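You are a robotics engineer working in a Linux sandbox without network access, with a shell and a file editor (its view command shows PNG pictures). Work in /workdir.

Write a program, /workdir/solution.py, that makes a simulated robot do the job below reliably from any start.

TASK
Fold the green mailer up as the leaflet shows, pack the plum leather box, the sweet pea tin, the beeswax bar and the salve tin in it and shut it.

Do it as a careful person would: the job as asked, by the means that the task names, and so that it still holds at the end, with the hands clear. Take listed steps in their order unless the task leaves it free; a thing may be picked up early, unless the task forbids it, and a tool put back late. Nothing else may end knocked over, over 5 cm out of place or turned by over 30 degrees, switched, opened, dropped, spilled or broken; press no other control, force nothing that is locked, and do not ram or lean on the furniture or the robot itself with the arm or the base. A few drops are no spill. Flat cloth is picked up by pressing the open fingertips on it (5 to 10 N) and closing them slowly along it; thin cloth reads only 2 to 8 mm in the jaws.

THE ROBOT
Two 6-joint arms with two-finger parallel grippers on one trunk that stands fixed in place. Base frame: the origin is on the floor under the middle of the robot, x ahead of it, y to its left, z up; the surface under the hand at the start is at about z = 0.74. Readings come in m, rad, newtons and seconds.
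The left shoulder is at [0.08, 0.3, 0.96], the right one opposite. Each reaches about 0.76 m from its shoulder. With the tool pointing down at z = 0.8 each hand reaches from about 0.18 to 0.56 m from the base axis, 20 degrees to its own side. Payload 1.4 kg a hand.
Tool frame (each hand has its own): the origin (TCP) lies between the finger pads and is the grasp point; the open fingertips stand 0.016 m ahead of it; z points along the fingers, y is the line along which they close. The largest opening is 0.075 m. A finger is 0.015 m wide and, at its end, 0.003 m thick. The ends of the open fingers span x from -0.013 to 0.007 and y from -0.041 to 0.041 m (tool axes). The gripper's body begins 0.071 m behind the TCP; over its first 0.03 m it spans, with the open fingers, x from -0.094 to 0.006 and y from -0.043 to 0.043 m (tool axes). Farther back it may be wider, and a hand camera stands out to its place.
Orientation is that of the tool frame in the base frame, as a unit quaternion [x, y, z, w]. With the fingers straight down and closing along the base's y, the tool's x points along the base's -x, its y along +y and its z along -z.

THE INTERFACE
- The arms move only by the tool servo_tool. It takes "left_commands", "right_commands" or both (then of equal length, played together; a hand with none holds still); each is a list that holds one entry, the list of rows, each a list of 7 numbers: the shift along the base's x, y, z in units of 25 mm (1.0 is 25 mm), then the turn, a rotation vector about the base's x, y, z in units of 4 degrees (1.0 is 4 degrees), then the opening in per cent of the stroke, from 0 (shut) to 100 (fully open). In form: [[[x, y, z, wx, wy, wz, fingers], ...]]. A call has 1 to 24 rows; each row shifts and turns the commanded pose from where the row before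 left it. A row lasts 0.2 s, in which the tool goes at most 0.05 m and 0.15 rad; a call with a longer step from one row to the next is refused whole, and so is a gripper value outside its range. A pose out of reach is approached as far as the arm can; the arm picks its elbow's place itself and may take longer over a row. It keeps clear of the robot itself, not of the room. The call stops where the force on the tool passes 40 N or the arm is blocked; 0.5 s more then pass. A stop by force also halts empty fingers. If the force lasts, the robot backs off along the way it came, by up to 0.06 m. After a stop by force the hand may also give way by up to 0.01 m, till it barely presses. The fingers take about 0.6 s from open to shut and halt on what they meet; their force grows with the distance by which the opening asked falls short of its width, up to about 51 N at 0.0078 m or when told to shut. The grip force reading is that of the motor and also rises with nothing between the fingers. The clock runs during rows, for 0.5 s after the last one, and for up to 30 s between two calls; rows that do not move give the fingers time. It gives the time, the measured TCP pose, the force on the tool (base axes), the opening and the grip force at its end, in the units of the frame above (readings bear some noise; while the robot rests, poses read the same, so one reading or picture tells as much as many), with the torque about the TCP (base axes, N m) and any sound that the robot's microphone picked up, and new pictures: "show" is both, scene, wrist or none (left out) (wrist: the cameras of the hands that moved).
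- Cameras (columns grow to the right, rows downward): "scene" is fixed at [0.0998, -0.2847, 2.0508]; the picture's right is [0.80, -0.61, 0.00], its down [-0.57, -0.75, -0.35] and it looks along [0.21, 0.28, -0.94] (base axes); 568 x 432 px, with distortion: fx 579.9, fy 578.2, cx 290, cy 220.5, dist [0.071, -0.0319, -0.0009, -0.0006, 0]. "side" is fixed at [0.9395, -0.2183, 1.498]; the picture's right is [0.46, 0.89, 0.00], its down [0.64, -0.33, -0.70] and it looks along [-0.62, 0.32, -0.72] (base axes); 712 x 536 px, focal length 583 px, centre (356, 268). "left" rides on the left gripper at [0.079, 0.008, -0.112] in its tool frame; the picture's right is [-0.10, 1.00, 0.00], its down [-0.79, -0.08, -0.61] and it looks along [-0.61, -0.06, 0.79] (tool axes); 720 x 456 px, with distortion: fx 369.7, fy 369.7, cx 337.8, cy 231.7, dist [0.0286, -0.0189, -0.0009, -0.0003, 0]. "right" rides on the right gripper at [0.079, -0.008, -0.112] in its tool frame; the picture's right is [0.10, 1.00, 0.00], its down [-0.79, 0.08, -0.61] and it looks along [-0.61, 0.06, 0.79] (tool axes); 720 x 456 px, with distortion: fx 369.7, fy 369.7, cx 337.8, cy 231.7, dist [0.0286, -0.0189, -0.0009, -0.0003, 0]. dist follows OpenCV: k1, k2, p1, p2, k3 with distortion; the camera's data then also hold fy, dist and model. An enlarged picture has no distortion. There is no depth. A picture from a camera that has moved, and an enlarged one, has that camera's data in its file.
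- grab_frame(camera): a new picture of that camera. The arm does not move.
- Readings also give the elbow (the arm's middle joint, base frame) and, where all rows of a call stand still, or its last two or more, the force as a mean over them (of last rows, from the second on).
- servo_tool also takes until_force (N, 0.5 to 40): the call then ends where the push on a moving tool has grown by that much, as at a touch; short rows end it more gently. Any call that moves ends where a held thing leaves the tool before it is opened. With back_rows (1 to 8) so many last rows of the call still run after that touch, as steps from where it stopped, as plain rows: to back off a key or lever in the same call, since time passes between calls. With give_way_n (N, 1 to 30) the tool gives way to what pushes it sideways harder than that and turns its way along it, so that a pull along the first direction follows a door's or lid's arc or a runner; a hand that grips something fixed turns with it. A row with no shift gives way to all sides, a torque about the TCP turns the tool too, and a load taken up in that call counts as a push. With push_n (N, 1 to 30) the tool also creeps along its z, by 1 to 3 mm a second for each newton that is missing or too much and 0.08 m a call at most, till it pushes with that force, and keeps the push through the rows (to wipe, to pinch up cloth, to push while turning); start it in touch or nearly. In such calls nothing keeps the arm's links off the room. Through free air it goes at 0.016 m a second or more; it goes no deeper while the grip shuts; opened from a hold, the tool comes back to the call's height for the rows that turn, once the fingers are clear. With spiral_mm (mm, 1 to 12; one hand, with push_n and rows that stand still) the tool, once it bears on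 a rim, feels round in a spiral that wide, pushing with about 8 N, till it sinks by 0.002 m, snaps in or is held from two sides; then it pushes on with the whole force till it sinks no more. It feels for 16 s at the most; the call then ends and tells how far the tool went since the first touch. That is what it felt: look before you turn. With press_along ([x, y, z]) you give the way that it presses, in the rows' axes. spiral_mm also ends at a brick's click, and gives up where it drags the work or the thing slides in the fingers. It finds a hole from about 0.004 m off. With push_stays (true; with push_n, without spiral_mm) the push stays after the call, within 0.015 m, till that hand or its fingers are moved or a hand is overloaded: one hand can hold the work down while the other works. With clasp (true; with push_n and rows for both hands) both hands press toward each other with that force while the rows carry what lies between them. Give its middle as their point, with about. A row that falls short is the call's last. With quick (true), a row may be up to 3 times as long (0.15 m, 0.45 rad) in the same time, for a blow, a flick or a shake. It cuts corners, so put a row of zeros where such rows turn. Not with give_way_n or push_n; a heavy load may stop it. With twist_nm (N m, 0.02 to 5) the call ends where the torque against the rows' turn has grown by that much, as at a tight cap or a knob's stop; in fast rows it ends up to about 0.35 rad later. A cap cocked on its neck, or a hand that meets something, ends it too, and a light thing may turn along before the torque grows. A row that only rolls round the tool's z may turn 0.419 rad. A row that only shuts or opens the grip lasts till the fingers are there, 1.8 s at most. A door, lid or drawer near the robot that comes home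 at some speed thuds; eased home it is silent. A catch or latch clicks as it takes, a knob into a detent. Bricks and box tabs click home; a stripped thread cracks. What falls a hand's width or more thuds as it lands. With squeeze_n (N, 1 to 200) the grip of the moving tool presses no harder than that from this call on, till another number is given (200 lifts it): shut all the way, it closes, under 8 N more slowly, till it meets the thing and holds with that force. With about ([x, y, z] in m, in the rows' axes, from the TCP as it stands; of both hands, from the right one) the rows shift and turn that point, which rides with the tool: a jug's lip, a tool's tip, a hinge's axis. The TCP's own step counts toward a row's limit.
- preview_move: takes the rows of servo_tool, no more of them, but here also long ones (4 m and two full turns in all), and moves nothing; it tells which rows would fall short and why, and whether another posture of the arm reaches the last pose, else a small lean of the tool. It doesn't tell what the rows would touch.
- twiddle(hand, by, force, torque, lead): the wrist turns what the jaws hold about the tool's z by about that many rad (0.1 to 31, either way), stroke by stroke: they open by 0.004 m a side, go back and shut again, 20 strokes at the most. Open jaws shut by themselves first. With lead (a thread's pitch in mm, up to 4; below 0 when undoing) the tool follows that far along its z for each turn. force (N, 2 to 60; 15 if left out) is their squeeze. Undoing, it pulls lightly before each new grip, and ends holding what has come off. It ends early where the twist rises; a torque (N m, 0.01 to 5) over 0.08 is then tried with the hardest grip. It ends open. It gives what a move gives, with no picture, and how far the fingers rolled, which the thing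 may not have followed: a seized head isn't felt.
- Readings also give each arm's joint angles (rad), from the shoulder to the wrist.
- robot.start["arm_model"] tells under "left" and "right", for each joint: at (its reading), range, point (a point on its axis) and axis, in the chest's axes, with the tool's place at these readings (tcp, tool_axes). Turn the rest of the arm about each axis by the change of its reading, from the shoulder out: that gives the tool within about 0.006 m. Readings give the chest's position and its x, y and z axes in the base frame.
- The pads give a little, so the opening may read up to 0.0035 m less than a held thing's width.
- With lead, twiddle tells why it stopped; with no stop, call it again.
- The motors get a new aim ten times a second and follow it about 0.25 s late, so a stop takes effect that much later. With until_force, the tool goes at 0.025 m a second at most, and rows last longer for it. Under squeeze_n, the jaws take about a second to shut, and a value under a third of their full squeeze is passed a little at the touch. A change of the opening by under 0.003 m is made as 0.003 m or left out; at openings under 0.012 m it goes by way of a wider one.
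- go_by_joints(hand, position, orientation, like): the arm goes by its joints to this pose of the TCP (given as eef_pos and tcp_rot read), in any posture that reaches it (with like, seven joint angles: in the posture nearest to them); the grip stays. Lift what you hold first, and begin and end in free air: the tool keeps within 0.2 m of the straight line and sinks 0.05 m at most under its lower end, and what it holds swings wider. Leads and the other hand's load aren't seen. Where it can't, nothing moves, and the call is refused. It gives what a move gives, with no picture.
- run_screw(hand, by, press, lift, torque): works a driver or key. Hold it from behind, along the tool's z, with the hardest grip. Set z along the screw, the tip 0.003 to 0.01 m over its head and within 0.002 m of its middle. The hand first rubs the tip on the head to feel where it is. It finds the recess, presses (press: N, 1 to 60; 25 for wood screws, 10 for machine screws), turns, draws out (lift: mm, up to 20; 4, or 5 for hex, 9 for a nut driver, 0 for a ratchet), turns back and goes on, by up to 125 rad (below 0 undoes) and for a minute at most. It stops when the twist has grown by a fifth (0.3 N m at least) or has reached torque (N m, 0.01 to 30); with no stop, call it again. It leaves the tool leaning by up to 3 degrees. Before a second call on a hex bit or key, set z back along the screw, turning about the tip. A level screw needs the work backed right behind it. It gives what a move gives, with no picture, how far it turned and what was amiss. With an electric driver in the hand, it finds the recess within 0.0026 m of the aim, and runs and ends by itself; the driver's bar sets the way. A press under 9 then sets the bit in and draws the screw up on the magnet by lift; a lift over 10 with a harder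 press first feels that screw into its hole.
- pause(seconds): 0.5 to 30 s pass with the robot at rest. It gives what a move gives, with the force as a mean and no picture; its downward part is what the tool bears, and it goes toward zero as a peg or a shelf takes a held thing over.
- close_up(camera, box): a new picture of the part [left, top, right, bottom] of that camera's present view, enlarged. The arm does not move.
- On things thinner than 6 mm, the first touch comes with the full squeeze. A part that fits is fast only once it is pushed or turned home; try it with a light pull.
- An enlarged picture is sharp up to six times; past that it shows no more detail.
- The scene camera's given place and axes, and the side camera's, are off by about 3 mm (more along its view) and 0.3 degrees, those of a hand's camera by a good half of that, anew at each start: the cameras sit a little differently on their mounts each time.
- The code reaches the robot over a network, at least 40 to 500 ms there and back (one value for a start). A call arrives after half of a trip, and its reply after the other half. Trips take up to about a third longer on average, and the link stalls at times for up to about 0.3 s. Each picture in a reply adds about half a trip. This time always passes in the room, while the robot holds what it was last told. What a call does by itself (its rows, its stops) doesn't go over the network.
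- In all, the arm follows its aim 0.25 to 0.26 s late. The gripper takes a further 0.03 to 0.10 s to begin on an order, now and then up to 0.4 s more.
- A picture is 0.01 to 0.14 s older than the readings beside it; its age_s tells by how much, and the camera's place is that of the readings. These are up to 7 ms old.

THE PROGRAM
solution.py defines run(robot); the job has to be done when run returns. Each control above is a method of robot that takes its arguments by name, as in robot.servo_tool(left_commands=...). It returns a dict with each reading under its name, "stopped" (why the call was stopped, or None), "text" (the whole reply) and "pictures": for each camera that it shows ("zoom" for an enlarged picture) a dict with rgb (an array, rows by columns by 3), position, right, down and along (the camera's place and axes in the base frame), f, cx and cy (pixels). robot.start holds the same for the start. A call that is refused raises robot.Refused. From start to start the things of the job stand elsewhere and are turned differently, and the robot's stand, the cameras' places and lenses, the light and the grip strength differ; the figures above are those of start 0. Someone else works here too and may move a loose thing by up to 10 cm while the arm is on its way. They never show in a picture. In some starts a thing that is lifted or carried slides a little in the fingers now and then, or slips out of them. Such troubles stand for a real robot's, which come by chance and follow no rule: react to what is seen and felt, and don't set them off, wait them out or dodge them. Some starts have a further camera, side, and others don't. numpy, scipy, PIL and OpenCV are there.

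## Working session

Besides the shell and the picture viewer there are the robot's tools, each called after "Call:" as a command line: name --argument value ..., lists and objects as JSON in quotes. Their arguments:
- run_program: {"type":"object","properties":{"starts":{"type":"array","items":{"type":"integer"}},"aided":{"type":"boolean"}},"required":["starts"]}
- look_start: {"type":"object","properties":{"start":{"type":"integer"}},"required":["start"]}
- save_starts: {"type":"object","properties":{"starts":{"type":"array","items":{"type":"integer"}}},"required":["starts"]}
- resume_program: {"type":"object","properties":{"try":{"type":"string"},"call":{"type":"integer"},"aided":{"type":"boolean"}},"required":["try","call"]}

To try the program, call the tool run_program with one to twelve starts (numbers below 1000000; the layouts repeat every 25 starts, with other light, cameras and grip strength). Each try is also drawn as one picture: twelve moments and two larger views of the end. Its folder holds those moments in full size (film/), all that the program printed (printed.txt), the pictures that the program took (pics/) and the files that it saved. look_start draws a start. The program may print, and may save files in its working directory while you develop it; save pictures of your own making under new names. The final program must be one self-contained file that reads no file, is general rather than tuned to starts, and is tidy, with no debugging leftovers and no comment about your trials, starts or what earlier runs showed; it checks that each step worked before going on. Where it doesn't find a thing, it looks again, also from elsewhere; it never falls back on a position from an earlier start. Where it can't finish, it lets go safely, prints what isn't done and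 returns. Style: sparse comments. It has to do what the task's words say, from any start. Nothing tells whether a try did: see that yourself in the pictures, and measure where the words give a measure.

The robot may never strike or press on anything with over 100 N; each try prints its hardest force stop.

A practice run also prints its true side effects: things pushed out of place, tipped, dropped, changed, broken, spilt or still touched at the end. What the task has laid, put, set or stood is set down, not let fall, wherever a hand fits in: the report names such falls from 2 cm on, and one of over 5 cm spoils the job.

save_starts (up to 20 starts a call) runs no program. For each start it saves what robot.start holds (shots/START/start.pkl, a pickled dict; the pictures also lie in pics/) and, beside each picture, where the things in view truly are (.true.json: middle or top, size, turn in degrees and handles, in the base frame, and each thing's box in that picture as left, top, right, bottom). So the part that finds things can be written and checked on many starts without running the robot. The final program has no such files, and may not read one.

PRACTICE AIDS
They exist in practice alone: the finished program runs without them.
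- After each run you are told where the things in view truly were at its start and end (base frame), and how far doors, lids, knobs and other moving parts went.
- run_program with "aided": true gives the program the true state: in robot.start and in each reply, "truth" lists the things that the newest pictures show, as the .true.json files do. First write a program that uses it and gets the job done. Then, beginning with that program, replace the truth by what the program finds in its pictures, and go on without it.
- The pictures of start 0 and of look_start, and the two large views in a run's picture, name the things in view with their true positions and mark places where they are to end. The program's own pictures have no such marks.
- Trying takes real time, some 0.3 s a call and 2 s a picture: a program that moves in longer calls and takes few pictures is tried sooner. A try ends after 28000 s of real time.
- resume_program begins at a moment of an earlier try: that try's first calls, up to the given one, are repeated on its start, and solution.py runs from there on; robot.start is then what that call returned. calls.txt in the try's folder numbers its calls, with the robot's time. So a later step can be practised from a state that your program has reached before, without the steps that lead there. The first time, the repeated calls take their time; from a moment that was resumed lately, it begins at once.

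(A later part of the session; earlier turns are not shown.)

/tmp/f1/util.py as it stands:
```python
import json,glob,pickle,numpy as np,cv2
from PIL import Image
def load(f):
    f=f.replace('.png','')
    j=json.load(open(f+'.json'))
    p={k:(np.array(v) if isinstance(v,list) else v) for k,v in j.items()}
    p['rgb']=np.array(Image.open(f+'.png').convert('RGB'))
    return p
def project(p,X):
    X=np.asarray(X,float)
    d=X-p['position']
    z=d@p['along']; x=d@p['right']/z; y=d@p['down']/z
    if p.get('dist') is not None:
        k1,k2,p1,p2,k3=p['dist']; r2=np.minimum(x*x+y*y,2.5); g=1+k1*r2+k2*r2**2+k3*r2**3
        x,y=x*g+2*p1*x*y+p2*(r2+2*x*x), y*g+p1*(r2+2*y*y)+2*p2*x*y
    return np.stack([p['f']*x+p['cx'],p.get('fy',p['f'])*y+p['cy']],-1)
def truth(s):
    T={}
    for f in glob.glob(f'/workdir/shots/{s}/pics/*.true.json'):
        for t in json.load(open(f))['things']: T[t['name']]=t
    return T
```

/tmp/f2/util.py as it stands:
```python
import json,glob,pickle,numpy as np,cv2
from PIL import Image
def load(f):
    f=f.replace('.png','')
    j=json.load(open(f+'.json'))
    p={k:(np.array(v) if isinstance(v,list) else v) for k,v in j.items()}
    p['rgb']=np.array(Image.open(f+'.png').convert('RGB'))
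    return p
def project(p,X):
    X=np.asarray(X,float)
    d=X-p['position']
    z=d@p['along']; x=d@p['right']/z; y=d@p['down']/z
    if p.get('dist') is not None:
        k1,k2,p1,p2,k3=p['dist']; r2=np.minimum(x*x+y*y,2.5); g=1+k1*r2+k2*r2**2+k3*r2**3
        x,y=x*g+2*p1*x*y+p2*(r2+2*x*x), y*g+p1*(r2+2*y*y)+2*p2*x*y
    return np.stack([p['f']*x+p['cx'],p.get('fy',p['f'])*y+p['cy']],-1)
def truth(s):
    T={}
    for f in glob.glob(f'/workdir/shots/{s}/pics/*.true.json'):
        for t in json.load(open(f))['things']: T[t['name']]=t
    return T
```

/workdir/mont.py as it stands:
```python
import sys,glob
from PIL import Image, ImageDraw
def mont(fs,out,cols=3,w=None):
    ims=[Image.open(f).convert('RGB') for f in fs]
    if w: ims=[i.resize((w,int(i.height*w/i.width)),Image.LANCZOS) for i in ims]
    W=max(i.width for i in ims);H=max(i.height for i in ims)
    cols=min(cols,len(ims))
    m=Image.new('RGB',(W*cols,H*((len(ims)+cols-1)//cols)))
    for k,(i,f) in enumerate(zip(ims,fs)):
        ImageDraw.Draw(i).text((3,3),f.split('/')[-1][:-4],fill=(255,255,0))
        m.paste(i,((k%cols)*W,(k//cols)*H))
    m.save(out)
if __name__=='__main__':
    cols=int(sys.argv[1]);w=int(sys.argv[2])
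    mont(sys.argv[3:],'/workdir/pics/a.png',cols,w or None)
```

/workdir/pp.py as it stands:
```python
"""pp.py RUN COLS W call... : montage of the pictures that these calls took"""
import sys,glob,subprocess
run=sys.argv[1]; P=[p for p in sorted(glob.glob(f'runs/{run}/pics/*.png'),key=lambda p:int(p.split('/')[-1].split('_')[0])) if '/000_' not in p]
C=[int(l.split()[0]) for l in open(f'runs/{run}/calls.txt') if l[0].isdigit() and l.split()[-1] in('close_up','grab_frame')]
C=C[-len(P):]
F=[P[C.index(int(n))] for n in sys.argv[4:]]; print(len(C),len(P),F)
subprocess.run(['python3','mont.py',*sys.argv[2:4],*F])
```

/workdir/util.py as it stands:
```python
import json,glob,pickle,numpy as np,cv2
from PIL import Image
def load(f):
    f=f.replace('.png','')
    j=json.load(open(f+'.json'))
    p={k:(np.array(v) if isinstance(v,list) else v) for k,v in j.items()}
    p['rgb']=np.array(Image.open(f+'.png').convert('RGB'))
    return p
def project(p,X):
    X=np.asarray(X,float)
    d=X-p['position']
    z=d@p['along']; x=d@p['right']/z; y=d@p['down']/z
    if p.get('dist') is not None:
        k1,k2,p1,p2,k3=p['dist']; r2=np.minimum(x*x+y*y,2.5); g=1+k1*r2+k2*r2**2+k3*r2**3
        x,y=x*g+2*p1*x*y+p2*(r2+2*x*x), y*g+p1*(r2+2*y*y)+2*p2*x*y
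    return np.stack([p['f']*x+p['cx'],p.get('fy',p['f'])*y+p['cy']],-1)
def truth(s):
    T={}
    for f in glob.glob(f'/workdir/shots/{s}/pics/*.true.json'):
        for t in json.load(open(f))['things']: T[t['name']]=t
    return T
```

```bash
cd /workdir && sed -n '238,249p;258,300p' runs/050_start204/log.txt | sed -E 's/ ?[LR](be|fe|wing):[-0-9?()]+//g' | cut -c1-170; for s in 200 201 205 208 210 211 213 215 217 220 223; do awk '/^STEP/{on=($0~/lift the/); if(on) printf "%s ", substr($0,6,24)} on&&/MID|LOOK \[[0-9][0-9][0-9], /&&!/LOOK \[1[0-9][0-9],/' runs/050_start$s/log.txt | sed -E 's/ ?[LR](be|fe|wing):[-0-9?()]+//g; s/ (back|front):[-0-9?()]+//g; s/ ?[LR](inner|outer|top):(89|90|91)\??//g; s/[0-9]+ [0-9]+s dM \[[^]]*\] \S+//' | tr '\n' ' ' | sed -E 's/ +/ /g'; echo; done
```

```text
219 384s l [17, 160, 16] e[-3, 52, -5] F[1, 10, 5] g18  
   MID 220 384s dM [-2.8, -1.8] 1.2  Linner:3(10) Louter:2(28) Ltop:110(11) Rtop:0?(2) back:89? front:88
      force left [-2.7 -8.2 -0.2] ff [ 0.   0.  -1.1]
   MID 221 384s dM [-2.8, -1.8] 1.2  Linner:3(80) Louter:2(90) Ltop:111(90) Rtop:0?(2) back:89? front:88
      force left [-2.7 -8.2 -0.2] ff [ 0.   0.  -1.1]
222 388s l [18, 160, 13] e[-2, 52, 2] F[-2, 6, 23] g18  
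   MID 223 388s dM [-2.8, -1.8] 1.2  Linner:-2(80) Louter:-0(90) Ltop:120(90) Rtop:0?(2) back:89? front:88
224 390s l [16, 158, 19] e[-4, 51, -2] F[0, 8, -1] g18  
225 391s l [12, 161, 18] e[-8, 53, -4] F[-1, 8, -1] g2  
226 394s l [21, 156, 123] e[1, -1, 2] F[0, -1, -4] g71  
   LOOK [672, 553] 230 394s dM [-0.6, -0.4] -0.1  Linner:1(36) Louter:2(7) Ltop:104(38) Rtop:0?(2) back:91 front:90
STEP 15 lift the left side 3 place [ 0.382 -0.022  3.145] right ears
237 412s l [-8, 64, 105] e[0, -9, 1] F[-4, 4, -1] g60  
   MID 238 412s dM [-0.6, -0.4] -0.3  Linner:1(36) Louter:11(8) Ltop:66(38) Rtop:0?(2) back:91 front:90
      force left [ 0.1 -0.   0.3] ff [-0.  -1.7 -0.5]
239 414s l [-11, 86, 134] e[-3, -1, 1] F[-2, 0, -2] g60  
   LOOK [604, 466] 243 414s dM [-1.4, -0.5] -0.2  Linner:1?(34) Louter:11?(13) Ltop:66?(36) Rtop:0(2) back:91 front:90
STEP 16 fold the left side 2 place [ 0.381 -0.021  3.207] right ears
CHECKPOINT 16 243 t=413.9 15:37:38 cpu 94
   across left 0 2.4 (((-0.027), (0.7656249999999998)), 1, (-32, -42, 0.6944444444444445))
244 423s l [27, 226, 94] e[-1, 0, 0] F[-4, -1, 0] g52  
   LOOK [94, 80] 245 423s dM [-0.8, 0.4] -0.3  Linner:1(32) Louter:11?(15) Ltop:66(38) Rtop:0?(2) back:91 front:90
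246 425s l [24, 227, 65] e[-3, 1, -2] F[1, 1, 2] g52  
247 426s l [27, 224, 66] e[-1, -2, 0] F[-3, 3, 1] g52  
248 428s l [26, 225, 58] e[-2, -1, -1] F[0, 1, 3] g52  
249 432s l [15, 121, 40] e[-11, 16, -15] F[-1, 3, 3] g54  
   MID 250 432s dM [-0.8, 0.4] -0.3  Linner:7(32) Louter:6(15) Ltop:132(38) Rtop:0?(2) back:91 front:90
      force left [-0.4 -0.9 -1.3] ff [ 0.   0.  -4.6]
251 435s l [27, 109, 24] e[0, 5, 3] F[-3, 2, 6] g20  
   MID 252 435s dM [-0.8, 0.4] -0.3  Linner:7(32) Louter:-0(15) Ltop:156(38) Rtop:0?(2) back:91? front:90
      force left [ 1.7 -1.1 -5.6] ff [ 0.   0.  -1.1]
   MID 253 435s dM [-0.8, 0.4] -0.3  Linner:7(80) Louter:-0(90) Ltop:156(90) Rtop:0?(2) back:91? front:90
      force left [ 1.7 -1.1 -5.6] ff [ 0.   0.  -1.1]
254 438s l [36, 101, 27] e[8, -4, 12] F[-6, 1, 17] g5  
   MID 255 438s dM [1.1, -0.8] -0.3  Linner:11(80) Louter:-0(90) Ltop:153(90) Rtop:0?(2) back:91? front:90
256 440s l [34, 103, 27] e[6, -1, 6] F[1, 0, -5] g4  
257 442s l [34, 104, 30] e[6, 0, 8] F[1, -2, -1] g2  
258 445s l [28, 104, 124] e[1, 0, 3] F[0, 0, -3] g70  
   LOOK [578, 446] 262 445s dM [-1.5, -1.5] 0.4  Linner:1(46) Louter:-5(10) Ltop:154(46) Rtop:0?(2) back:91 front:90
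STEP 17 lift the left side 4 place [ 0.382 -0.021  2.599] right ears
CHECKPOINT 17 262 t=444.6 15:39:50 cpu 99
   across left 0 4.0 (((0.008), 0), 1, (0, -24, 4.0))
263 453s l [-10, 160, 95] e[-2, 0, 0] F[-1, -1, 2] g60  
   LOOK [136, 97] 264 453s dM [-0.2, -1.3] 0.2  Linner:1(46) Louter:6(8) Ltop:90(47) Rtop:0?(2) back:91? front:90?
265 455s l [-11, 162, 66] e[-2, 2, -1] F[1, 0, 3] g60  
266 456s l [-10, 160, 58] e[-2, 1, -1] F[1, 1, 2] g60  
267 460s l [-8, 48, 91] e[0, -11, 3] F[-3, 4, 0] g60  
   MID 268 460s dM [-0.2, -1.3] 0.2  Linner:1(46) Louter:6(8) Ltop:90(47) Rtop:0?(2) back:91 front:91
      force left [ 0.4 -0.1 -0.4] ff [-0.  -1.7 -0.5]
269 462s l [-10, 71, 120] e[-2, -2, 1] F[-1, 1, -4] g60  
   LOOK [591, 459] 273 462s dM [-1.3, -1.6] 0.4  Linner:1?(47) Louter:6?(12) Ltop:90?(49) Rtop:0?(2) back:91 front:91
STEP 18 fold the left side 3 place [ 0.382 -0.021  2.613] right ears
CHECKPOINT 18 273 t=461.9 15:41:00 cpu 104
   across left 0 1.5 (((-0.027), (0.7656249999999998)), 1, (-32, -42, 0.6944444444444445))
274 472s l [26, 196, 90] e[-1, 0, 0] F[-4, 1, 0] g52  
17 lift the left side 1 MID Linner:14(-1) Louter:38(-1) Ltop:54(3) LOOK [854, 728] Linner:14?(9) Louter:38?(14) Ltop:54?(14) 19 lift the right side 1 MID Rinner:13(0) Rtop:47(1) LOOK [549, 473] Rinner:13?(9) Router:1?(17) Rtop:47?(10) 
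15 lift the right side 1 MID Linner:1? Ltop:1?(3) Rinner:13(1) Router:44(-0) Rtop:47(1) LOOK [782, 677] Linner:1? Ltop:1(3) Rinner:13?(9) Router:44?(17) Rtop:47?(10) 17 lift the left side 1 MID Linner:15(1) Louter:43(-1) Ltop:46(3) LOOK [757, 664] Linner:15?(9) Louter:43?(15) Ltop:46?(12) 
13 lift the right side 1 MID Ltop:1? LOOK [833, 706] Ltop:1 Rtop:0?(2) 14 lift the right side 2 MID Ltop:1? Rinner:-1 Rtop:2 LOOK [835, 700] Ltop:1 Rinner:-1?(5) Rtop:2?(8) 15 lift the right side 3 MID tilt1 Louter:1(-1) Ltop:1? Rinner:11(6) Router:32(1) Rtop:60(8) LOOK [810, 588] tilt1 Louter:1(-1) Ltop:1 Rinner:11?(8) Router:32?(13) Rtop:60?(10) 17 lift the left side 1 MID Ltop:1 LOOK [787, 693] Linner:-0?(7) Ltop:1?(11) 18 lift the left side 2 MID tilt2 Linner:9(7) Louter:48(1) Ltop:45(12) Rtop:92(90) LOOK [756, 492] tilt1 Linner:1(8) Louter:48?(20) Ltop:45?(13) Rtop:92(90) 
14 lift the left side 1 MID Linner:12(0) Louter:41(-0) Ltop:52(1) lid:1? LOOK [786, 682] Linner:12?(10) Louter:41?(15) Ltop:52?(11) lid:1 16 lift the right side 1 MID Rinner:14(1) Router:42(-0) Rtop:48(1) LOOK [616, 545] Rinner:14?(8) Router:42?(14) Rtop:48?(10) 
14 lift the left side 1 MID Linner:13(1) Ltop:52(2) lid:1 tuck:1? LOOK [770, 628] Linner:13?(10) Louter:0?(13) Ltop:52?(12) lid:1 tuck:1? 16 lift the right side 1 MID lid:1? tuck:1? LOOK [546, 468] Rtop:0?(2) lid:1? tuck:1? 17 lift the right side 2 MID Rtop:-0(2) lid:1? tuck:1? LOOK [541, 459] Rtop:-0?(3) lid:1? tuck:1? 18 lift the right side 3 MID Rinner:0(-2) Rtop:-0(3) lid:1? tuck:1? LOOK [547, 467] Rinner:0?(-3) Rtop:-0?(4) lid:1? tuck:1? 19 lift the right side 4 MID Rinner:13(-3) Router:41(-0) Rtop:47(4) lid:1? tuck:1? LOOK [568, 480] Rinner:13?(6) Router:41?(15) Rtop:47?(14) lid:1? tuck:1? 
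13 lift the left side 1 MID Linner:14(1) Ltop:51(2) LOOK [831, 723] Linner:14?(9) Louter:0?(12) Ltop:51?(12) 15 lift the right side 1 MID Rinner:14(1) Router:39(-1) Rtop:51(1) LOOK [674, 590] Rinner:14?(4) Router:39?(12) Rtop:51?(5) 
16 lift the left side 1 MID Linner:13(-1) Louter:38(0) Ltop:54(2) Rinner:-0?(-3) Rtop:0?(3) LOOK [777, 671] Linner:13?(8) Louter:38?(12) Ltop:54?(15) Rinner:-0?(-3) Rtop:0(3) 18 lift the right side 1 MID Rinner:-0(-2) Rtop:0(3) LOOK [639, 556] Rinner:-0?(-3) Rtop:0?(4) 19 lift the right side 2 MID Rinner:14(-3) Router:33(-1) Rtop:52(4) LOOK [641, 569] Rinner:14?(6) Router:33?(10) Rtop:52?(16) 20 lift the right side 3 MID tilt2 Ltop:92(90) Rinner:6 Router:45(9) Rtop:40(16) LOOK [631, 409] tilt1 Ltop:92(90) Rinner:6?(4) Router:45?(21) Rtop:40?(14) 
14 lift the left side 1 MID Linner:12(1) Louter:49(-0) Ltop:37(2) LOOK [817, 649] Linner:12?(7) Louter:49?(19) Ltop:37?(9) 17 lift the right side 1 MID Rinner:13(0) Router:35(-0) Rtop:55(0) LOOK [549, 396] Rinner:13?(1) Router:35?(27) Rtop:55?(1) 
12 lift the right side 1 MID Linner:1? Ltop:1 Rinner:13(0) Router:44(-0) Rtop:48(1) LOOK [784, 587] Linner:1? Ltop:1 Rinner:13?(8) Router:44?(17) Rtop:48?(10) 14 lift the left side 1 MID Linner:14(1) Ltop:53(2) LOOK [557, 439] Linner:14?(10) Louter:0?(11) Ltop:53?(12) 15 lift the left side 2 MID Linner:6(10) Louter:52(11) Ltop:40(12) LOOK [560, 440] Linner:1(10) Louter:52?(21) Ltop:40?(16) 
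12 lift the left side 1 MID Linner:13(1) Louter:49(0) Ltop:36(2) Rtop:1? LOOK [696, 595] Linner:13?(6) Louter:49?(20) Ltop:36?(8) Rtop:1 14 lift the right side 1 MID Rinner:14(1) Router:43(-1) Rtop:45(1) LOOK [642, 546] Rinner:14?(9) Router:43?(16) Rtop:45?(10) 
13 lift the right side 1 MID Linner:1? Ltop:1? Rinner:12(0) Router:38(-0) Rtop:54(1) lid:4 LOOK [767, 635] Linner:1? Ltop:1 Rinner:12?(10) Router:38?(13) Rtop:54?(12) lid:4 15 lift the left side 1 MID Linner:13(1) Ltop:55(1) Rinner:92(90) lid:4? LOOK [695, 617] Linner:13?(11) Louter:0?(11) Ltop:55?(13) Rinner:92 lid:4? 16 lift the left side 2 MID tilt1 Linner:6(11) Louter:52(11) Ltop:41(13) lid:4? LOOK [686, 589] Linner:1(11) Louter:52?(22) Ltop:41?(13) lid:4? 
```

```bash
cd /workdir && python3 pp.py 050_start204 3 620 183 185 186 203 205 206
```

```text
157 157 ['runs/050_start204/pics/214_zoom.png', 'runs/050_start204/pics/216_zoom.png', 'runs/050_start204/pics/217_zoom.png', 'runs/050_start204/pics/235_zoom.png', 'runs/050_start204/pics/237_zoom.png', 'runs/050_start204/pics/238_zoom.png']
```

View /workdir/pics/a.png

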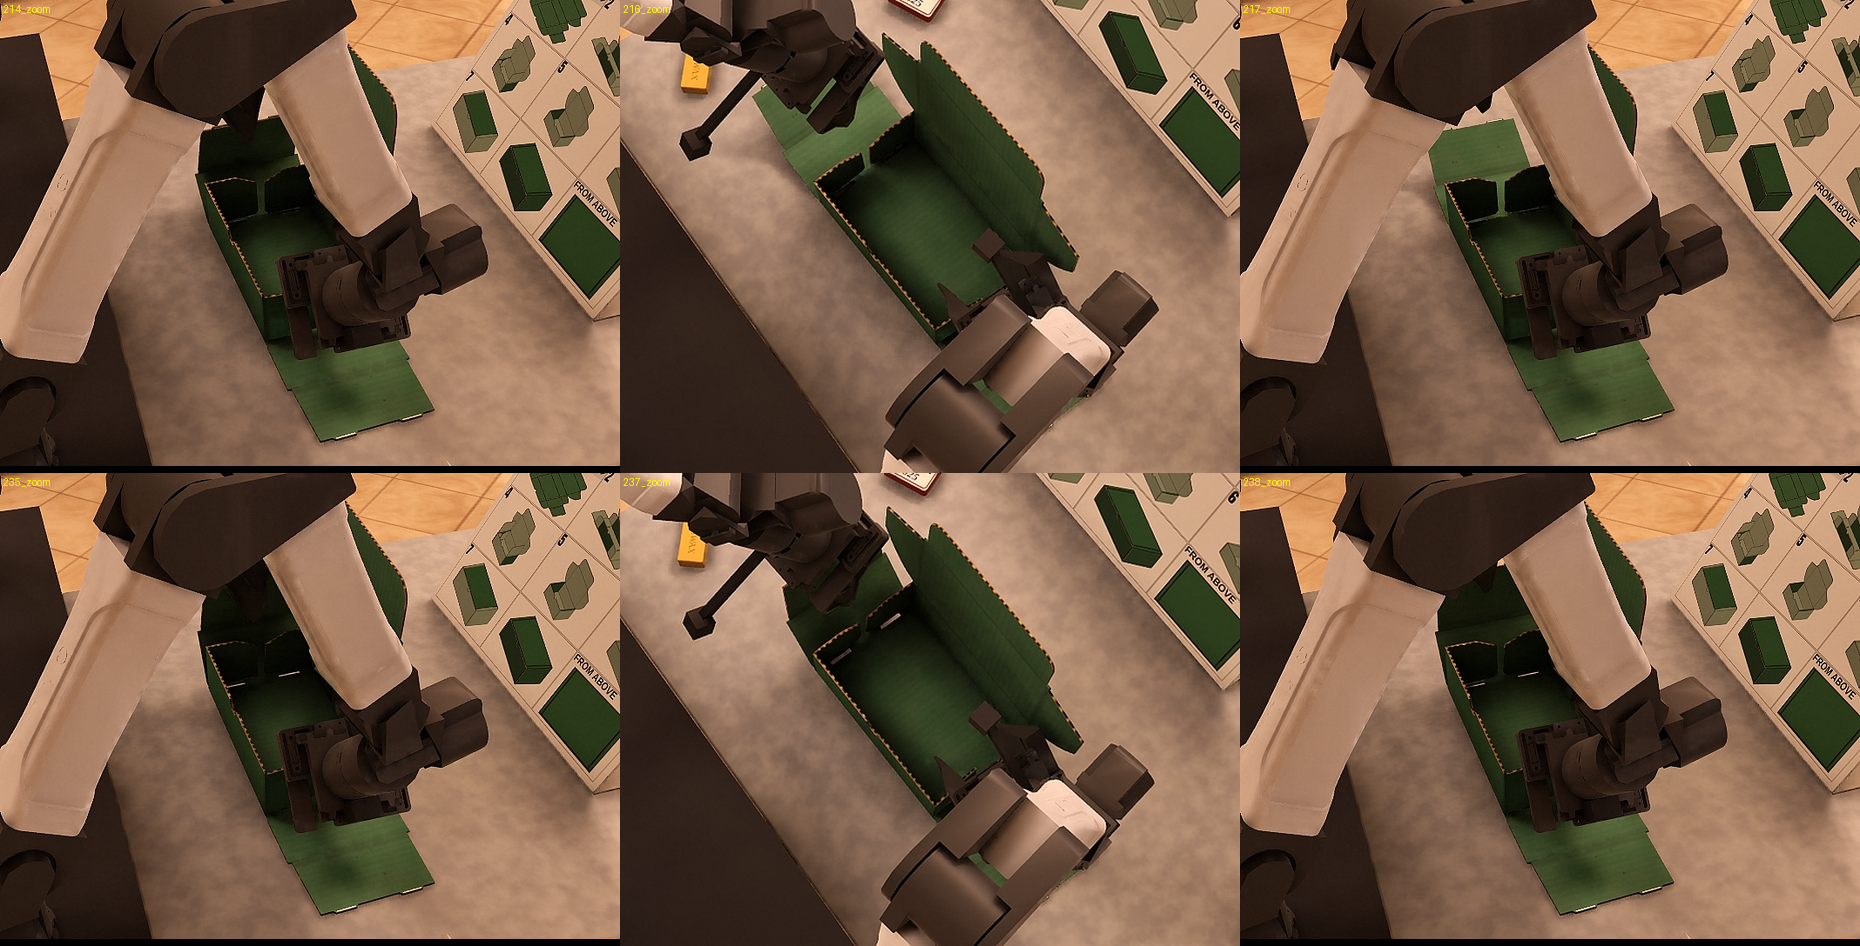

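```bash
cd /workdir && sed -n '/def meet/,/def pry/p' src/g_work.py; for s in 200 201 204 205 208 210 211 213 215 217 220 223; do awk -v s=$s '/^STEP/{on=($0~/lift the/); if(on) printf "\n%s %s ", s, substr($0,18,12); k=0} on&&/^[0-9]+ [0-9]+s [lr]/{k++; if(k>=3&&k<=5) {sub(/^[0-9]+ [0-9]+s [lr] /,""); sub(/ g[0-9]+ *$/,""); gsub(/, /,","); printf "%s | ", $0}} on&&/across/{printf "%s ", substr($0,index($0,"(("))} on&&/LOOK/&&k<=2{match($0,/dM \[[^]]*\]/); printf "%s ", substr($0,RSTART,RLENGTH)} on&&/MID/{match($0,/[LR]inner:1[0-9]|[LR]top:[3-6][0-9]/); printf "%s", RSTART?"OK":"FAIL"}' runs/050_start$s/log.txt; done | sed -E 's/, [0-9.]+\)\)/)/; s/\(\(\(([-0-9.]+)\), 0\)/\1/' | cut -c1-230
```

```text
    def meet(self, plan):
        """Set a finger against the edge; returns the rest of the stroke, moved to where the edge was felt."""
        hand, (beside, edge, *arc) = plan.hand, self.begin(plan)
        out = unit(beside.T[:3, 3] - edge.T[:3, 3])
        down = -2 * EZ * (apply(beside.T, TIP)[2] < TABLE_Z + 0.006)
        self.move({hand: [Aim(shifted(beside.T, 0.008 * EZ))]}, 0.012)
        self.settle([hand], 0.004)
        self.touch({hand: [Aim(beside.T, push=down)]})
        if not down.any():
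            return [edge, *arc]
        self.move({hand: [Aim(edge.T, push=0.75 * down), Aim(edge.T, push=edge.push + down / 2)]}, 0.005)
        miss = self.arms[hand].T[:3, 3] - edge.T[:3, 3]
        log('   miss', (miss @ self.belief.M[:3, :3] * 1000).round(1))
        if abs(miss @ out) < 0.011:
            return [Aim(shifted(aim.T, miss), aim.gap, aim.push) for aim in arc]

    def leave(self, hand, out):
        T = self.arms[hand].aim.T
        self.move({hand: [Aim(shifted(T, d * out + h * EZ)) for d, h in ((0.003, 0), (0.014, 0.012), (0.014, 0.03))]}, 0.015)

    def plan_pry(self, hand, wall):
        ear, way = f'{hand} {wall} ear', SIDE[hand] * EY
        keys = self.edge_keys(ear, ear, 0.1666 * way, way, 1, steps(0, 44, 9), ((0, 44), (5, 4.4)), ([0], [0]), ([0], [5]), ([0], [50]))
        places = [(SIDE[hand] * PANELS[wall].axis[1] * x, 0) for x in mm(88, 96, 104)]
        return self.plan_across(hand, way, 1, keys, places, [(a, a, (a / 1.8) ** 2) for a in range(-12, 13, 4)], [ear], ('floor', wall))

    def pry(self, plan, fold):

200 left side 1  0.016, 1, (0, -24) dM [2.1, 0.5] [-19,227,11] e[-3,-2,0] F[0,1,2] | [-18,228,2] e[-2,-1,-1] F[1,0,7] | [-18,222,2] e[-2,4,-1] F[2,6,2] | OK
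200 right side 1 -0.016, -1, (0, 24) dM [1.8, 1.4] [-16,-230,10] e[0,-1,-2] F[0,0,2] | [-17,-230,2] e[-1,-1,-1] F[2,0,7] | [-17,-218,2] e[-1,0,-1] F[-5,-6,3] | OK
201 right side 1 -0.016, -1, (0, 24) dM [2.1, -2.9] [-18,-228,11] e[-2,1,0] F[0,0,-2] | [-16,-228,3] e[0,2,0] F[0,1,7] | [-16,-219,3] e[0,0,0] F[-4,-6,3] | OK
201 left side 1  0.016, 1, (0, -24) dM [2.2, -3.0] [-16,232,8] e[0,3,-3] F[1,-1,2] | [-18,230,8] e[-2,1,-3] F[6,0,-1] | [-16,228,12] e[0,-1,0] F[4,1,-1] | OK
204 left side 1  0.016, 1, (0, -32) dM [-0.7, -0.4] [-19,230,3] e[-3,1,0] F[1,0,6] | [-20,224,2] e[-3,5,-1] F[-3,7,3] | [-21,120,119] e[-1,-1,0] F[-2,4,-1] | OK
204 left side 2  0.016, 1, (0, -32) dM [-0.9, -0.4] dM [-0.7, -0.3] [-17,226,3] e[-1,-1,0] F[0,0,4] | [-17,208,4] e[-1,-7,0] F[-4,3,3] | [-16,108,121] e[0,-2,0] F[-2,5,0] | OK
204 left side 3  0.008, 1, (0, -24) dM [0.4, -0.4] [-12,182,62] e[-4,2,-2] F[-3,2,0] | [-4,178,67] e[4,-2,3] F[-4,2,1] | [-9,181,55] e[-1,1,-1] F[0,0,2] | OK
204 left side 4  0.008, 1, (0, -24) dM [-0.2, -1.3] [-10,160,58] e[-2,1,-1] F[1,1,2] | [-8,48,91] e[0,-11,3] F[-3,4,0] | FAIL[-10,71,120] e[-2,-2,1] F[-1,1,-4] | 
204 left side 5  0.008, 1, (0, -24) dM [0.1, -0.7] [-11,158,59] e[-3,1,-1] F[0,2,2] | [-7,46,88] e[1,-10,2] F[-3,4,0] | FAIL[-11,69,117] e[-3,-2,1] F[0,0,-2] | FAIL
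205 right side 1 -0.016, -1, (0, 24) dM [-1.7, 0.1] [-19,-230,10] e[-3,-1,-1] F[-1,-1,-4] | [-17,-230,1] e[-1,0,-2] F[1,0,6] | [-16,-220,2] e[0,-2,-1] F[2,-6,5] | FAIL
205 right side 2 -0.016, -1, (0, 24) dM [-1.2, 0.3] [-18,-231,2] e[-2,-2,-1] F[0,1,5] | [-18,-226,2] e[-2,-8,-2] F[3,-6,5] | [-20,-118,118] e[-2,6,-2] F[-6,-3,-1] | FAIL
205 right side 3 -0.016, -1, (0, 32) dM [-1.1, -0.2] [-18,-228,2] e[-2,-1,-2] F[0,0,3] | [-18,-221,2] e[-2,-5,-3] F[2,-6,4] | [-21,-122,112] e[-2,-1,-3] F[-2,-3,-1] | OK
205 left side 1  0.016, 1, (0, -32) dM [-2.0, -0.3] [-18,230,10] e[-1,1,-2] F[0,1,2] | [-18,230,2] e[-2,1,-1] F[0,0,7] | [-18,223,2] e[-2,5,-1] F[-4,6,2] | FAIL
205 left side 2  0.016, 1, (0, -24) dM [-1.7, 0.5] [-16,225,18] e[0,1,-1] F[-2,0,-2] | [-19,225,8] e[-3,0,-2] F[0,0,2] | [-16,115,116] e[-1,-1,-2] F[-3,4,0] | OK
208 left side 1  0.016, 1, (0, -24) dM [-0.3, 0.3] [-17,231,2] e[-1,1,-1] F[0,-1,6] | [-18,220,2] e[-2,2,-1] F[-4,5,3] | [-17,116,120] e[0,-2,0] F[-3,5,0] | OK
208 right side 1 -0.016, -1, (0, 16) dM [0.1, 0.3] [-18,-232,8] e[-2,-2,-3] F[0,1,2] | [-16,-229,10] e[0,0,-1] F[1,0,-2] | [-18,-229,1] e[-2,0,-2] F[2,0,5] | OK
210 left side 1  0.016, 1, (0, -32) dM [0.9, -2.2] [-20,230,2] e[-4,1,-2] F[-1,0,6] | [-19,220,2] e[-2,2,-1] F[-5,6,3] | [-18,117,119] e[1,-1,-1] F[-3,6,0] | OK
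210 right side 1 -0.016, -1, (0, 24) dM [0.8, -2.4] [-17,-229,11] e[-1,0,0] F[0,0,3] | [-18,-230,2] e[-2,0,-1] F[-1,-1,3] | [-17,-220,2] e[-1,-2,-1] F[3,-4,2] | FAIL
210 right side 2 -0.016, -1, (0, 24) dM [0.6, -2.1] [-18,-228,2] e[-2,1,-1] F[2,1,6] | [-17,-220,3] e[-1,-2,0] F[1,-4,2] | [-17,-110,122] e[0,8,2] F[-4,-2,-1] | FAIL
210 right side 3 -0.016, -1, (0, 24) dM [1.3, -1.5] [-19,-228,3] e[-2,1,0] F[2,0,5] | [-18,-220,3] e[-2,-2,-1] F[4,-6,2] | [-18,-110,121] e[0,8,1] F[-3,-3,-1] | FAIL
210 right side 4 -0.016, -1, (0, 24) dM [1.0, -1.7] [-17,-229,3] e[-1,0,0] F[2,1,7] | [-17,-221,2] e[-1,-3,-1] F[2,-6,5] | [-18,-119,120] e[-1,1,0] F[-4,-4,0] | OK
211 left side 1  0.016, 1, (0, -32) dM [-1.1, -5.3] [-18,230,3] e[-2,1,-1] F[0,1,5] | [-19,222,2] e[-3,3,-1] F[-5,4,3] | [-19,120,119] e[0,0,-1] F[-3,5,-1] | OK
211 right side 1 -0.016, -1, (0, 32) dM [-1.1, -5.1] [-17,-230,9] e[-1,-1,-2] F[1,0,2] | [-18,-230,1] e[-1,-1,-2] F[0,1,5] | [-17,-222,0] e[-1,-4,-3] F[-4,-5,6] | OK
213 left side 1  0.016, 1, (0, -32) dM [-2.0, 0.6] [-17,229,2] e[-1,0,-1] F[0,0,6] | [-18,224,2] e[-2,5,-2] F[-5,8,3] | [-18,119,119] e[0,-3,-1] F[-4,4,1] | OK
213 right side 1 -0.016, -1, (0, 32) dM [-2.2, 0.0] [-18,-230,10] e[-2,-1,-1] F[0,0,2] | [-17,-230,3] e[-1,-1,0] F[1,1,7] | [-17,-224,2] e[-1,-6,-1] F[3,-7,4] | FAIL
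213 right side 2 -0.016, -1, (0, 32) dM [-2.1, -0.3] [-20,-230,3] e[-4,-1,-1] F[2,0,6] | [-19,-228,2] e[-3,-9,-1] F[2,-7,6] | [-22,-127,118] e[-3,-1,-2] F[-4,-5,0] | OK
213 right side 3 -0.016, -1, (0, 32) dM [-2.0, 0.2] [-15,-224,15] e[-2,-1,0] F[0,0,2] | [-18,-124,113] e[-1,-7,-5] F[-1,-6,-2] | OK[-14,-132,150] e[1,-1,2] F[0,1,-3] | 
215 left side 1  0.016, 1, (0, -32) dM [-5.1, -3.2] [-16,230,4] e[0,1,0] F[2,0,8] | [-16,220,3] e[1,2,0] F[-5,6,2] | [-15,118,121] e[0,0,0] F[-4,5,1] | OK
215 right side 1 -0.016, -1, (0, 32) dM [-3.3, -2.3] [-18,-230,2] e[-2,-1,-1] F[-1,0,6] | [-18,-225,1] e[-2,-6,-2] F[-2,-6,6] | [-20,-122,119] e[-2,0,0] F[-2,-4,0] | OK
217 right side 1 -0.016, -1, (0, 24) dM [-0.9, -1.2] [-19,-229,2] e[-3,0,-1] F[0,-1,5] | [-18,-219,2] e[-2,-1,-1] F[-4,-6,3] | [-18,-114,121] e[0,3,1] F[-3,-4,-1] | OK
217 left side 1  0.016, 1, (0, -24) dM [-1.4, -1.9] [-18,232,9] e[-2,2,-2] F[1,-1,2] | [-18,232,1] e[-2,2,-2] F[0,0,7] | [-17,223,1] e[-1,5,-2] F[-2,5,5] | OK
217 left side 2  0.016, 1, (0, -24) dM [-1.0, -1.6] [-17,223,12] e[-1,-1,-2] F[0,-1,2] | [-17,113,114] e[-1,-3,-4] F[-3,4,-2] | OK[-16,132,149] e[0,1,1] F[0,-1,-3] | 
220 left side 1  0.016, 1, (0, -32) dM [-0.0, -1.9] [-17,231,3] e[-1,1,0] F[0,0,7] | [-18,222,3] e[-2,3,0] F[-4,5,4] | [-15,118,122] e[3,-1,1] F[-3,4,1] | OK
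220 right side 1 -0.016, -1, (0, 32) dM [-0.4, -1.1] [-16,-232,10] e[0,-2,-1] F[1,1,2] | [-17,-231,2] e[-1,-2,-1] F[1,0,5] | [-16,-219,2] e[0,0,-1] F[-3,-6,2] | OK
223 right side 1 -0.016, -1, (0, 32) dM [-3.1, -0.2] [-19,-230,2] e[-3,-1,-1] F[-1,0,7] | [-19,-223,2] e[-3,-4,-1] F[-4,-7,2] | [-20,-120,120] e[-1,1,0] F[-3,-5,0] | OK
223 left side 1  0.016, 1, (0, -32) dM [-3.4, -0.8] [-19,230,9] e[-3,1,-2] F[0,0,2] | [-18,230,2] e[-2,1,-1] F[-2,-1,6] | [-18,222,2] e[-2,3,-2] F[-4,5,5] | OK
223 left side 2  0.016, 1, (0, -32) dM [-3.1, -0.9] [-15,222,16] e[-2,-1,-1] F[0,0,3] | [-18,114,114] e[-2,-2,-3] F[-3,4,0] | OK[-16,130,147] e[0,0,-1] F[-1,-1,-4] | 
```

```bash
cd /workdir; ls; wc -l src/*; cat dry.py
```

```text
__pycache__
back_cks.txt
blank.py
ca.py
cal1.pkl
cal1.py
cal2.py
cal3.pkl
cal3.py
cal4.py
cal5.py
cal6.py
cal7.py
calS.pkl
cf.py
cf2.py
cf3.py
cg.py
d2.py
d3.py
d4.py
d5.py
dev.py
dry.py
dry_a.txt
dry_b.txt
e1.py
e2.py
e3.py
e4.py
e5.py
ex2.py
exp.py
exp_049.py
exp_full.py
fa.pkl
fa.txt
fb.pkl
feas.py
feas.txt
feas_a.txt
feas_b.txt
feas_c.txt
feas_d.txt
fl.py
flow.py
fx1.py
fx2.py
fx3.py
fx4.py
fx5.py
fx6.py
fx7.py
fx8.py
geo.py
grip.py
ident.py
kin.py
last.sh
lg.sh
lidsim.py
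log.txt
ls_truth.py
mk.sh
mkfinal.py
mont.py
o1
o2
old
p1.py
p2.py
p3.py
p4.py
pics
pk.pkl
pk.py
pk2.py
pk_a.txt
pk_b.txt
plate.py
pool.pkl
pp.py
rl.py
runs
s1.py
s2.py
s3.py
s4.py
s5.py
s6.py
s7.py
sh1.py
shots
shutset.pkl
shutset.py
sm.py
solution.py
src
start0
sub.py
t1.py
t10.py
t11.py
t11.txt
t12.py
t12.txt
t1b.py
t2.py
t3.py
t4.py
t5.py
t6.py
t7.py
t8.py
t9.py
u1.py
u2.py
u3.py
util.py
vfit.py
vis.py
vopt.py
vsim.py
vsim9.py
why.py
   152 src/a_core.py
    90 src/b_model.py
   250 src/c_space.py
   391 src/d_view.py
   104 src/e_items.py
   206 src/e_motion.py
    82 src/f_sight.py
   634 src/g_work.py
   183 src/h_lid.py
   165 src/i_pack.py
   407 src/k_job.py
   121 src/x_base.py
     9 src/z_run.txt
  2794 total
"""kinematic dry run of the job"""
import sys,glob,pickle,json,time,io,os
os.environ['OMP_NUM_THREADS']=os.environ['OPENBLAS_NUM_THREADS']='1'
from util import load,truth,Image
for _f in sorted(glob.glob('/workdir/src/[a-w]_*.py')): exec(compile(open(_f).read(),_f,'exec'))
exec(compile(open('/workdir/src/x_base.py').read().replace("open('log.txt', 'w')","sys.stdout"),'x_base','exec'))
_d=open('/workdir/dev.py').read(); exec(_d[_d.index('def true_M'):])
VERB=[0]
def log(*a):
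    if VERB[0]: print(*a)
class Fake:
    class Refused(Exception): pass
    def __init__(s,st): s.start=pickle.load(open(f'/workdir/shots/{st}/start.pkl','rb'))
class Dry(X):
    noise=0; width=.04; hist=()
    def move(s,paths,step=.025,turn=.11,rest=0,**k):
        P={h:spread(s.arms[h].aim,p,step,turn) for h,p in paths.items()}
        s.t+=.2*(np.ceil(max(l for l,_ in P.values()))+rest+1)+.8
        for h,(l,at) in P.items():
            a=s.arms[h]; was=a.aim.gap; a.aim=at(1); a.path=s.belief.joints(h,a.aim.T); a.push=a.aim.push; a.q=a.wanted=a.path-slack(loads(h,a.path,a.push),a.way); a.sent=joint_frames(h,a.q)[0]
            a.gap=a.aim.gap or (a.gap if was==0 else {SQUEEZE:.06,CARRY:s.width,35:.009,40:.002}.get(k.get('squeeze_n'),0))
            if k.get('squeeze_n')==6: s.clicks+=2; a.gap=.009
    def look(s,cameras=None,folds=()):
        s.t+=.4
        if s.noise and cameras is None: s.belief.x[s.belief.at['place']]+=s.rng.normal(0,s.noise,3)*(1,1,6)
        for name, T in s.packed.items(): s.things[name] = s.belief.M @ T, ITEMS[name].half
        return [],np.array([50.,50.])
    def carry(s,plan,name): s.width=plan.width; super().carry(plan,name)
    def report(s): pass
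    def refind(s,*a): pass
    def watch_for_items(s,*a): pass
    def check_contents(s): s.arrange(PARKED); s.checked=True
    def settle(s,*a,**k): pass
    def checkpoint(s,n): pass
    def let_go(s):
        if s.grip in('front','ears') and not s.belief.locked and not s.handing: put(s,front=43)
        super().let_go()
    handing=False
    def hold(s,*a):
        s.handing=True; super().hold(*a); s.handing=False
    def announce(s,what):
        log('STEP',what,round(s.t),s.belief['place']*(1,1,57.3),f'cpu {time.process_time():.0f}')
        s.hist+=(what,)
        if what==s.until: raise SystemExit
    until=None
    def trouble(s,f):
        s.hist+=('!! '+repr(f),); log(traceback.format_exc()[-600:] if not isinstance(f,Failure) else repr(f))
def mk(st=None,P=None,seed=0,**ang):
    w=Dry(Fake(16 if st is None else st)); M=true_M(st) if P is None else pose(rot(EZ,rad(P[2])),(P[0],P[1],.74))
    w.belief.set('place',(*M[:2,3],heading(M)),.001); w.rng=np.random.default_rng(seed)
    w.home=M[:3,3]; w.edge=w.outline()[:,0].min()-.015
    if st is not None:
        for n,t in truth(st).items():
            if n in ITEM_NAMES: w.things[n]=pose(rot(EZ,rad(t['yaw'])),t['centre']),np.array(t['size'])/2
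    w.move({h:[PARKED[h]] for h in HANDS}); put(w,**ang); return w
def put(w,**ang):
    for k,v in ang.items(): w.belief.set(LONG.get(k,k),rad(v),.01)
def ck(f):
    return Dry.restore(None,f)
def pic(w,views=((180,50),(-90,25),(-35,30)),hands=None,state=None,size=.7,text=''):
    H=hands or [(h,a.aim.T,a.aim.gap) for h,a in w.arms.items()]
    return [draw(w.belief.poses(state),H,w.M[:3,3]+.08*EZ,az=az+deg(heading(w.M)),el=el,size=size,boxes=list(w.things.values()),text=text) for az,el in views]
if __name__=='__main__':
    VERB[0]=int(sys.argv[2]) if len(sys.argv)>2 else 0
    for st in eval(sys.argv[1]):
        w=mk(st); w.noise=float(sys.argv[3]) if len(sys.argv)>3 else 0; c=time.process_time()
        if len(w.things)<4: print(st,'missing',set(ITEMS)-set(w.things)); w.packed={n:pose(p=ITEMS[n].place+.011*EZ) for n in ITEMS if n not in w.things}; w.things.update({n:(pose(p=(2,0,0)),ITEMS[n].half) for n in w.packed})
        so=sys.stdout
        r=w.work()
        print(st,r,f't={w.t:.0f} cpu={time.process_time()-c:.0f}',[h for k,h in enumerate(w.hist) if h.startswith(('!!','move')) or h in w.hist[:k]],flush=True)
```

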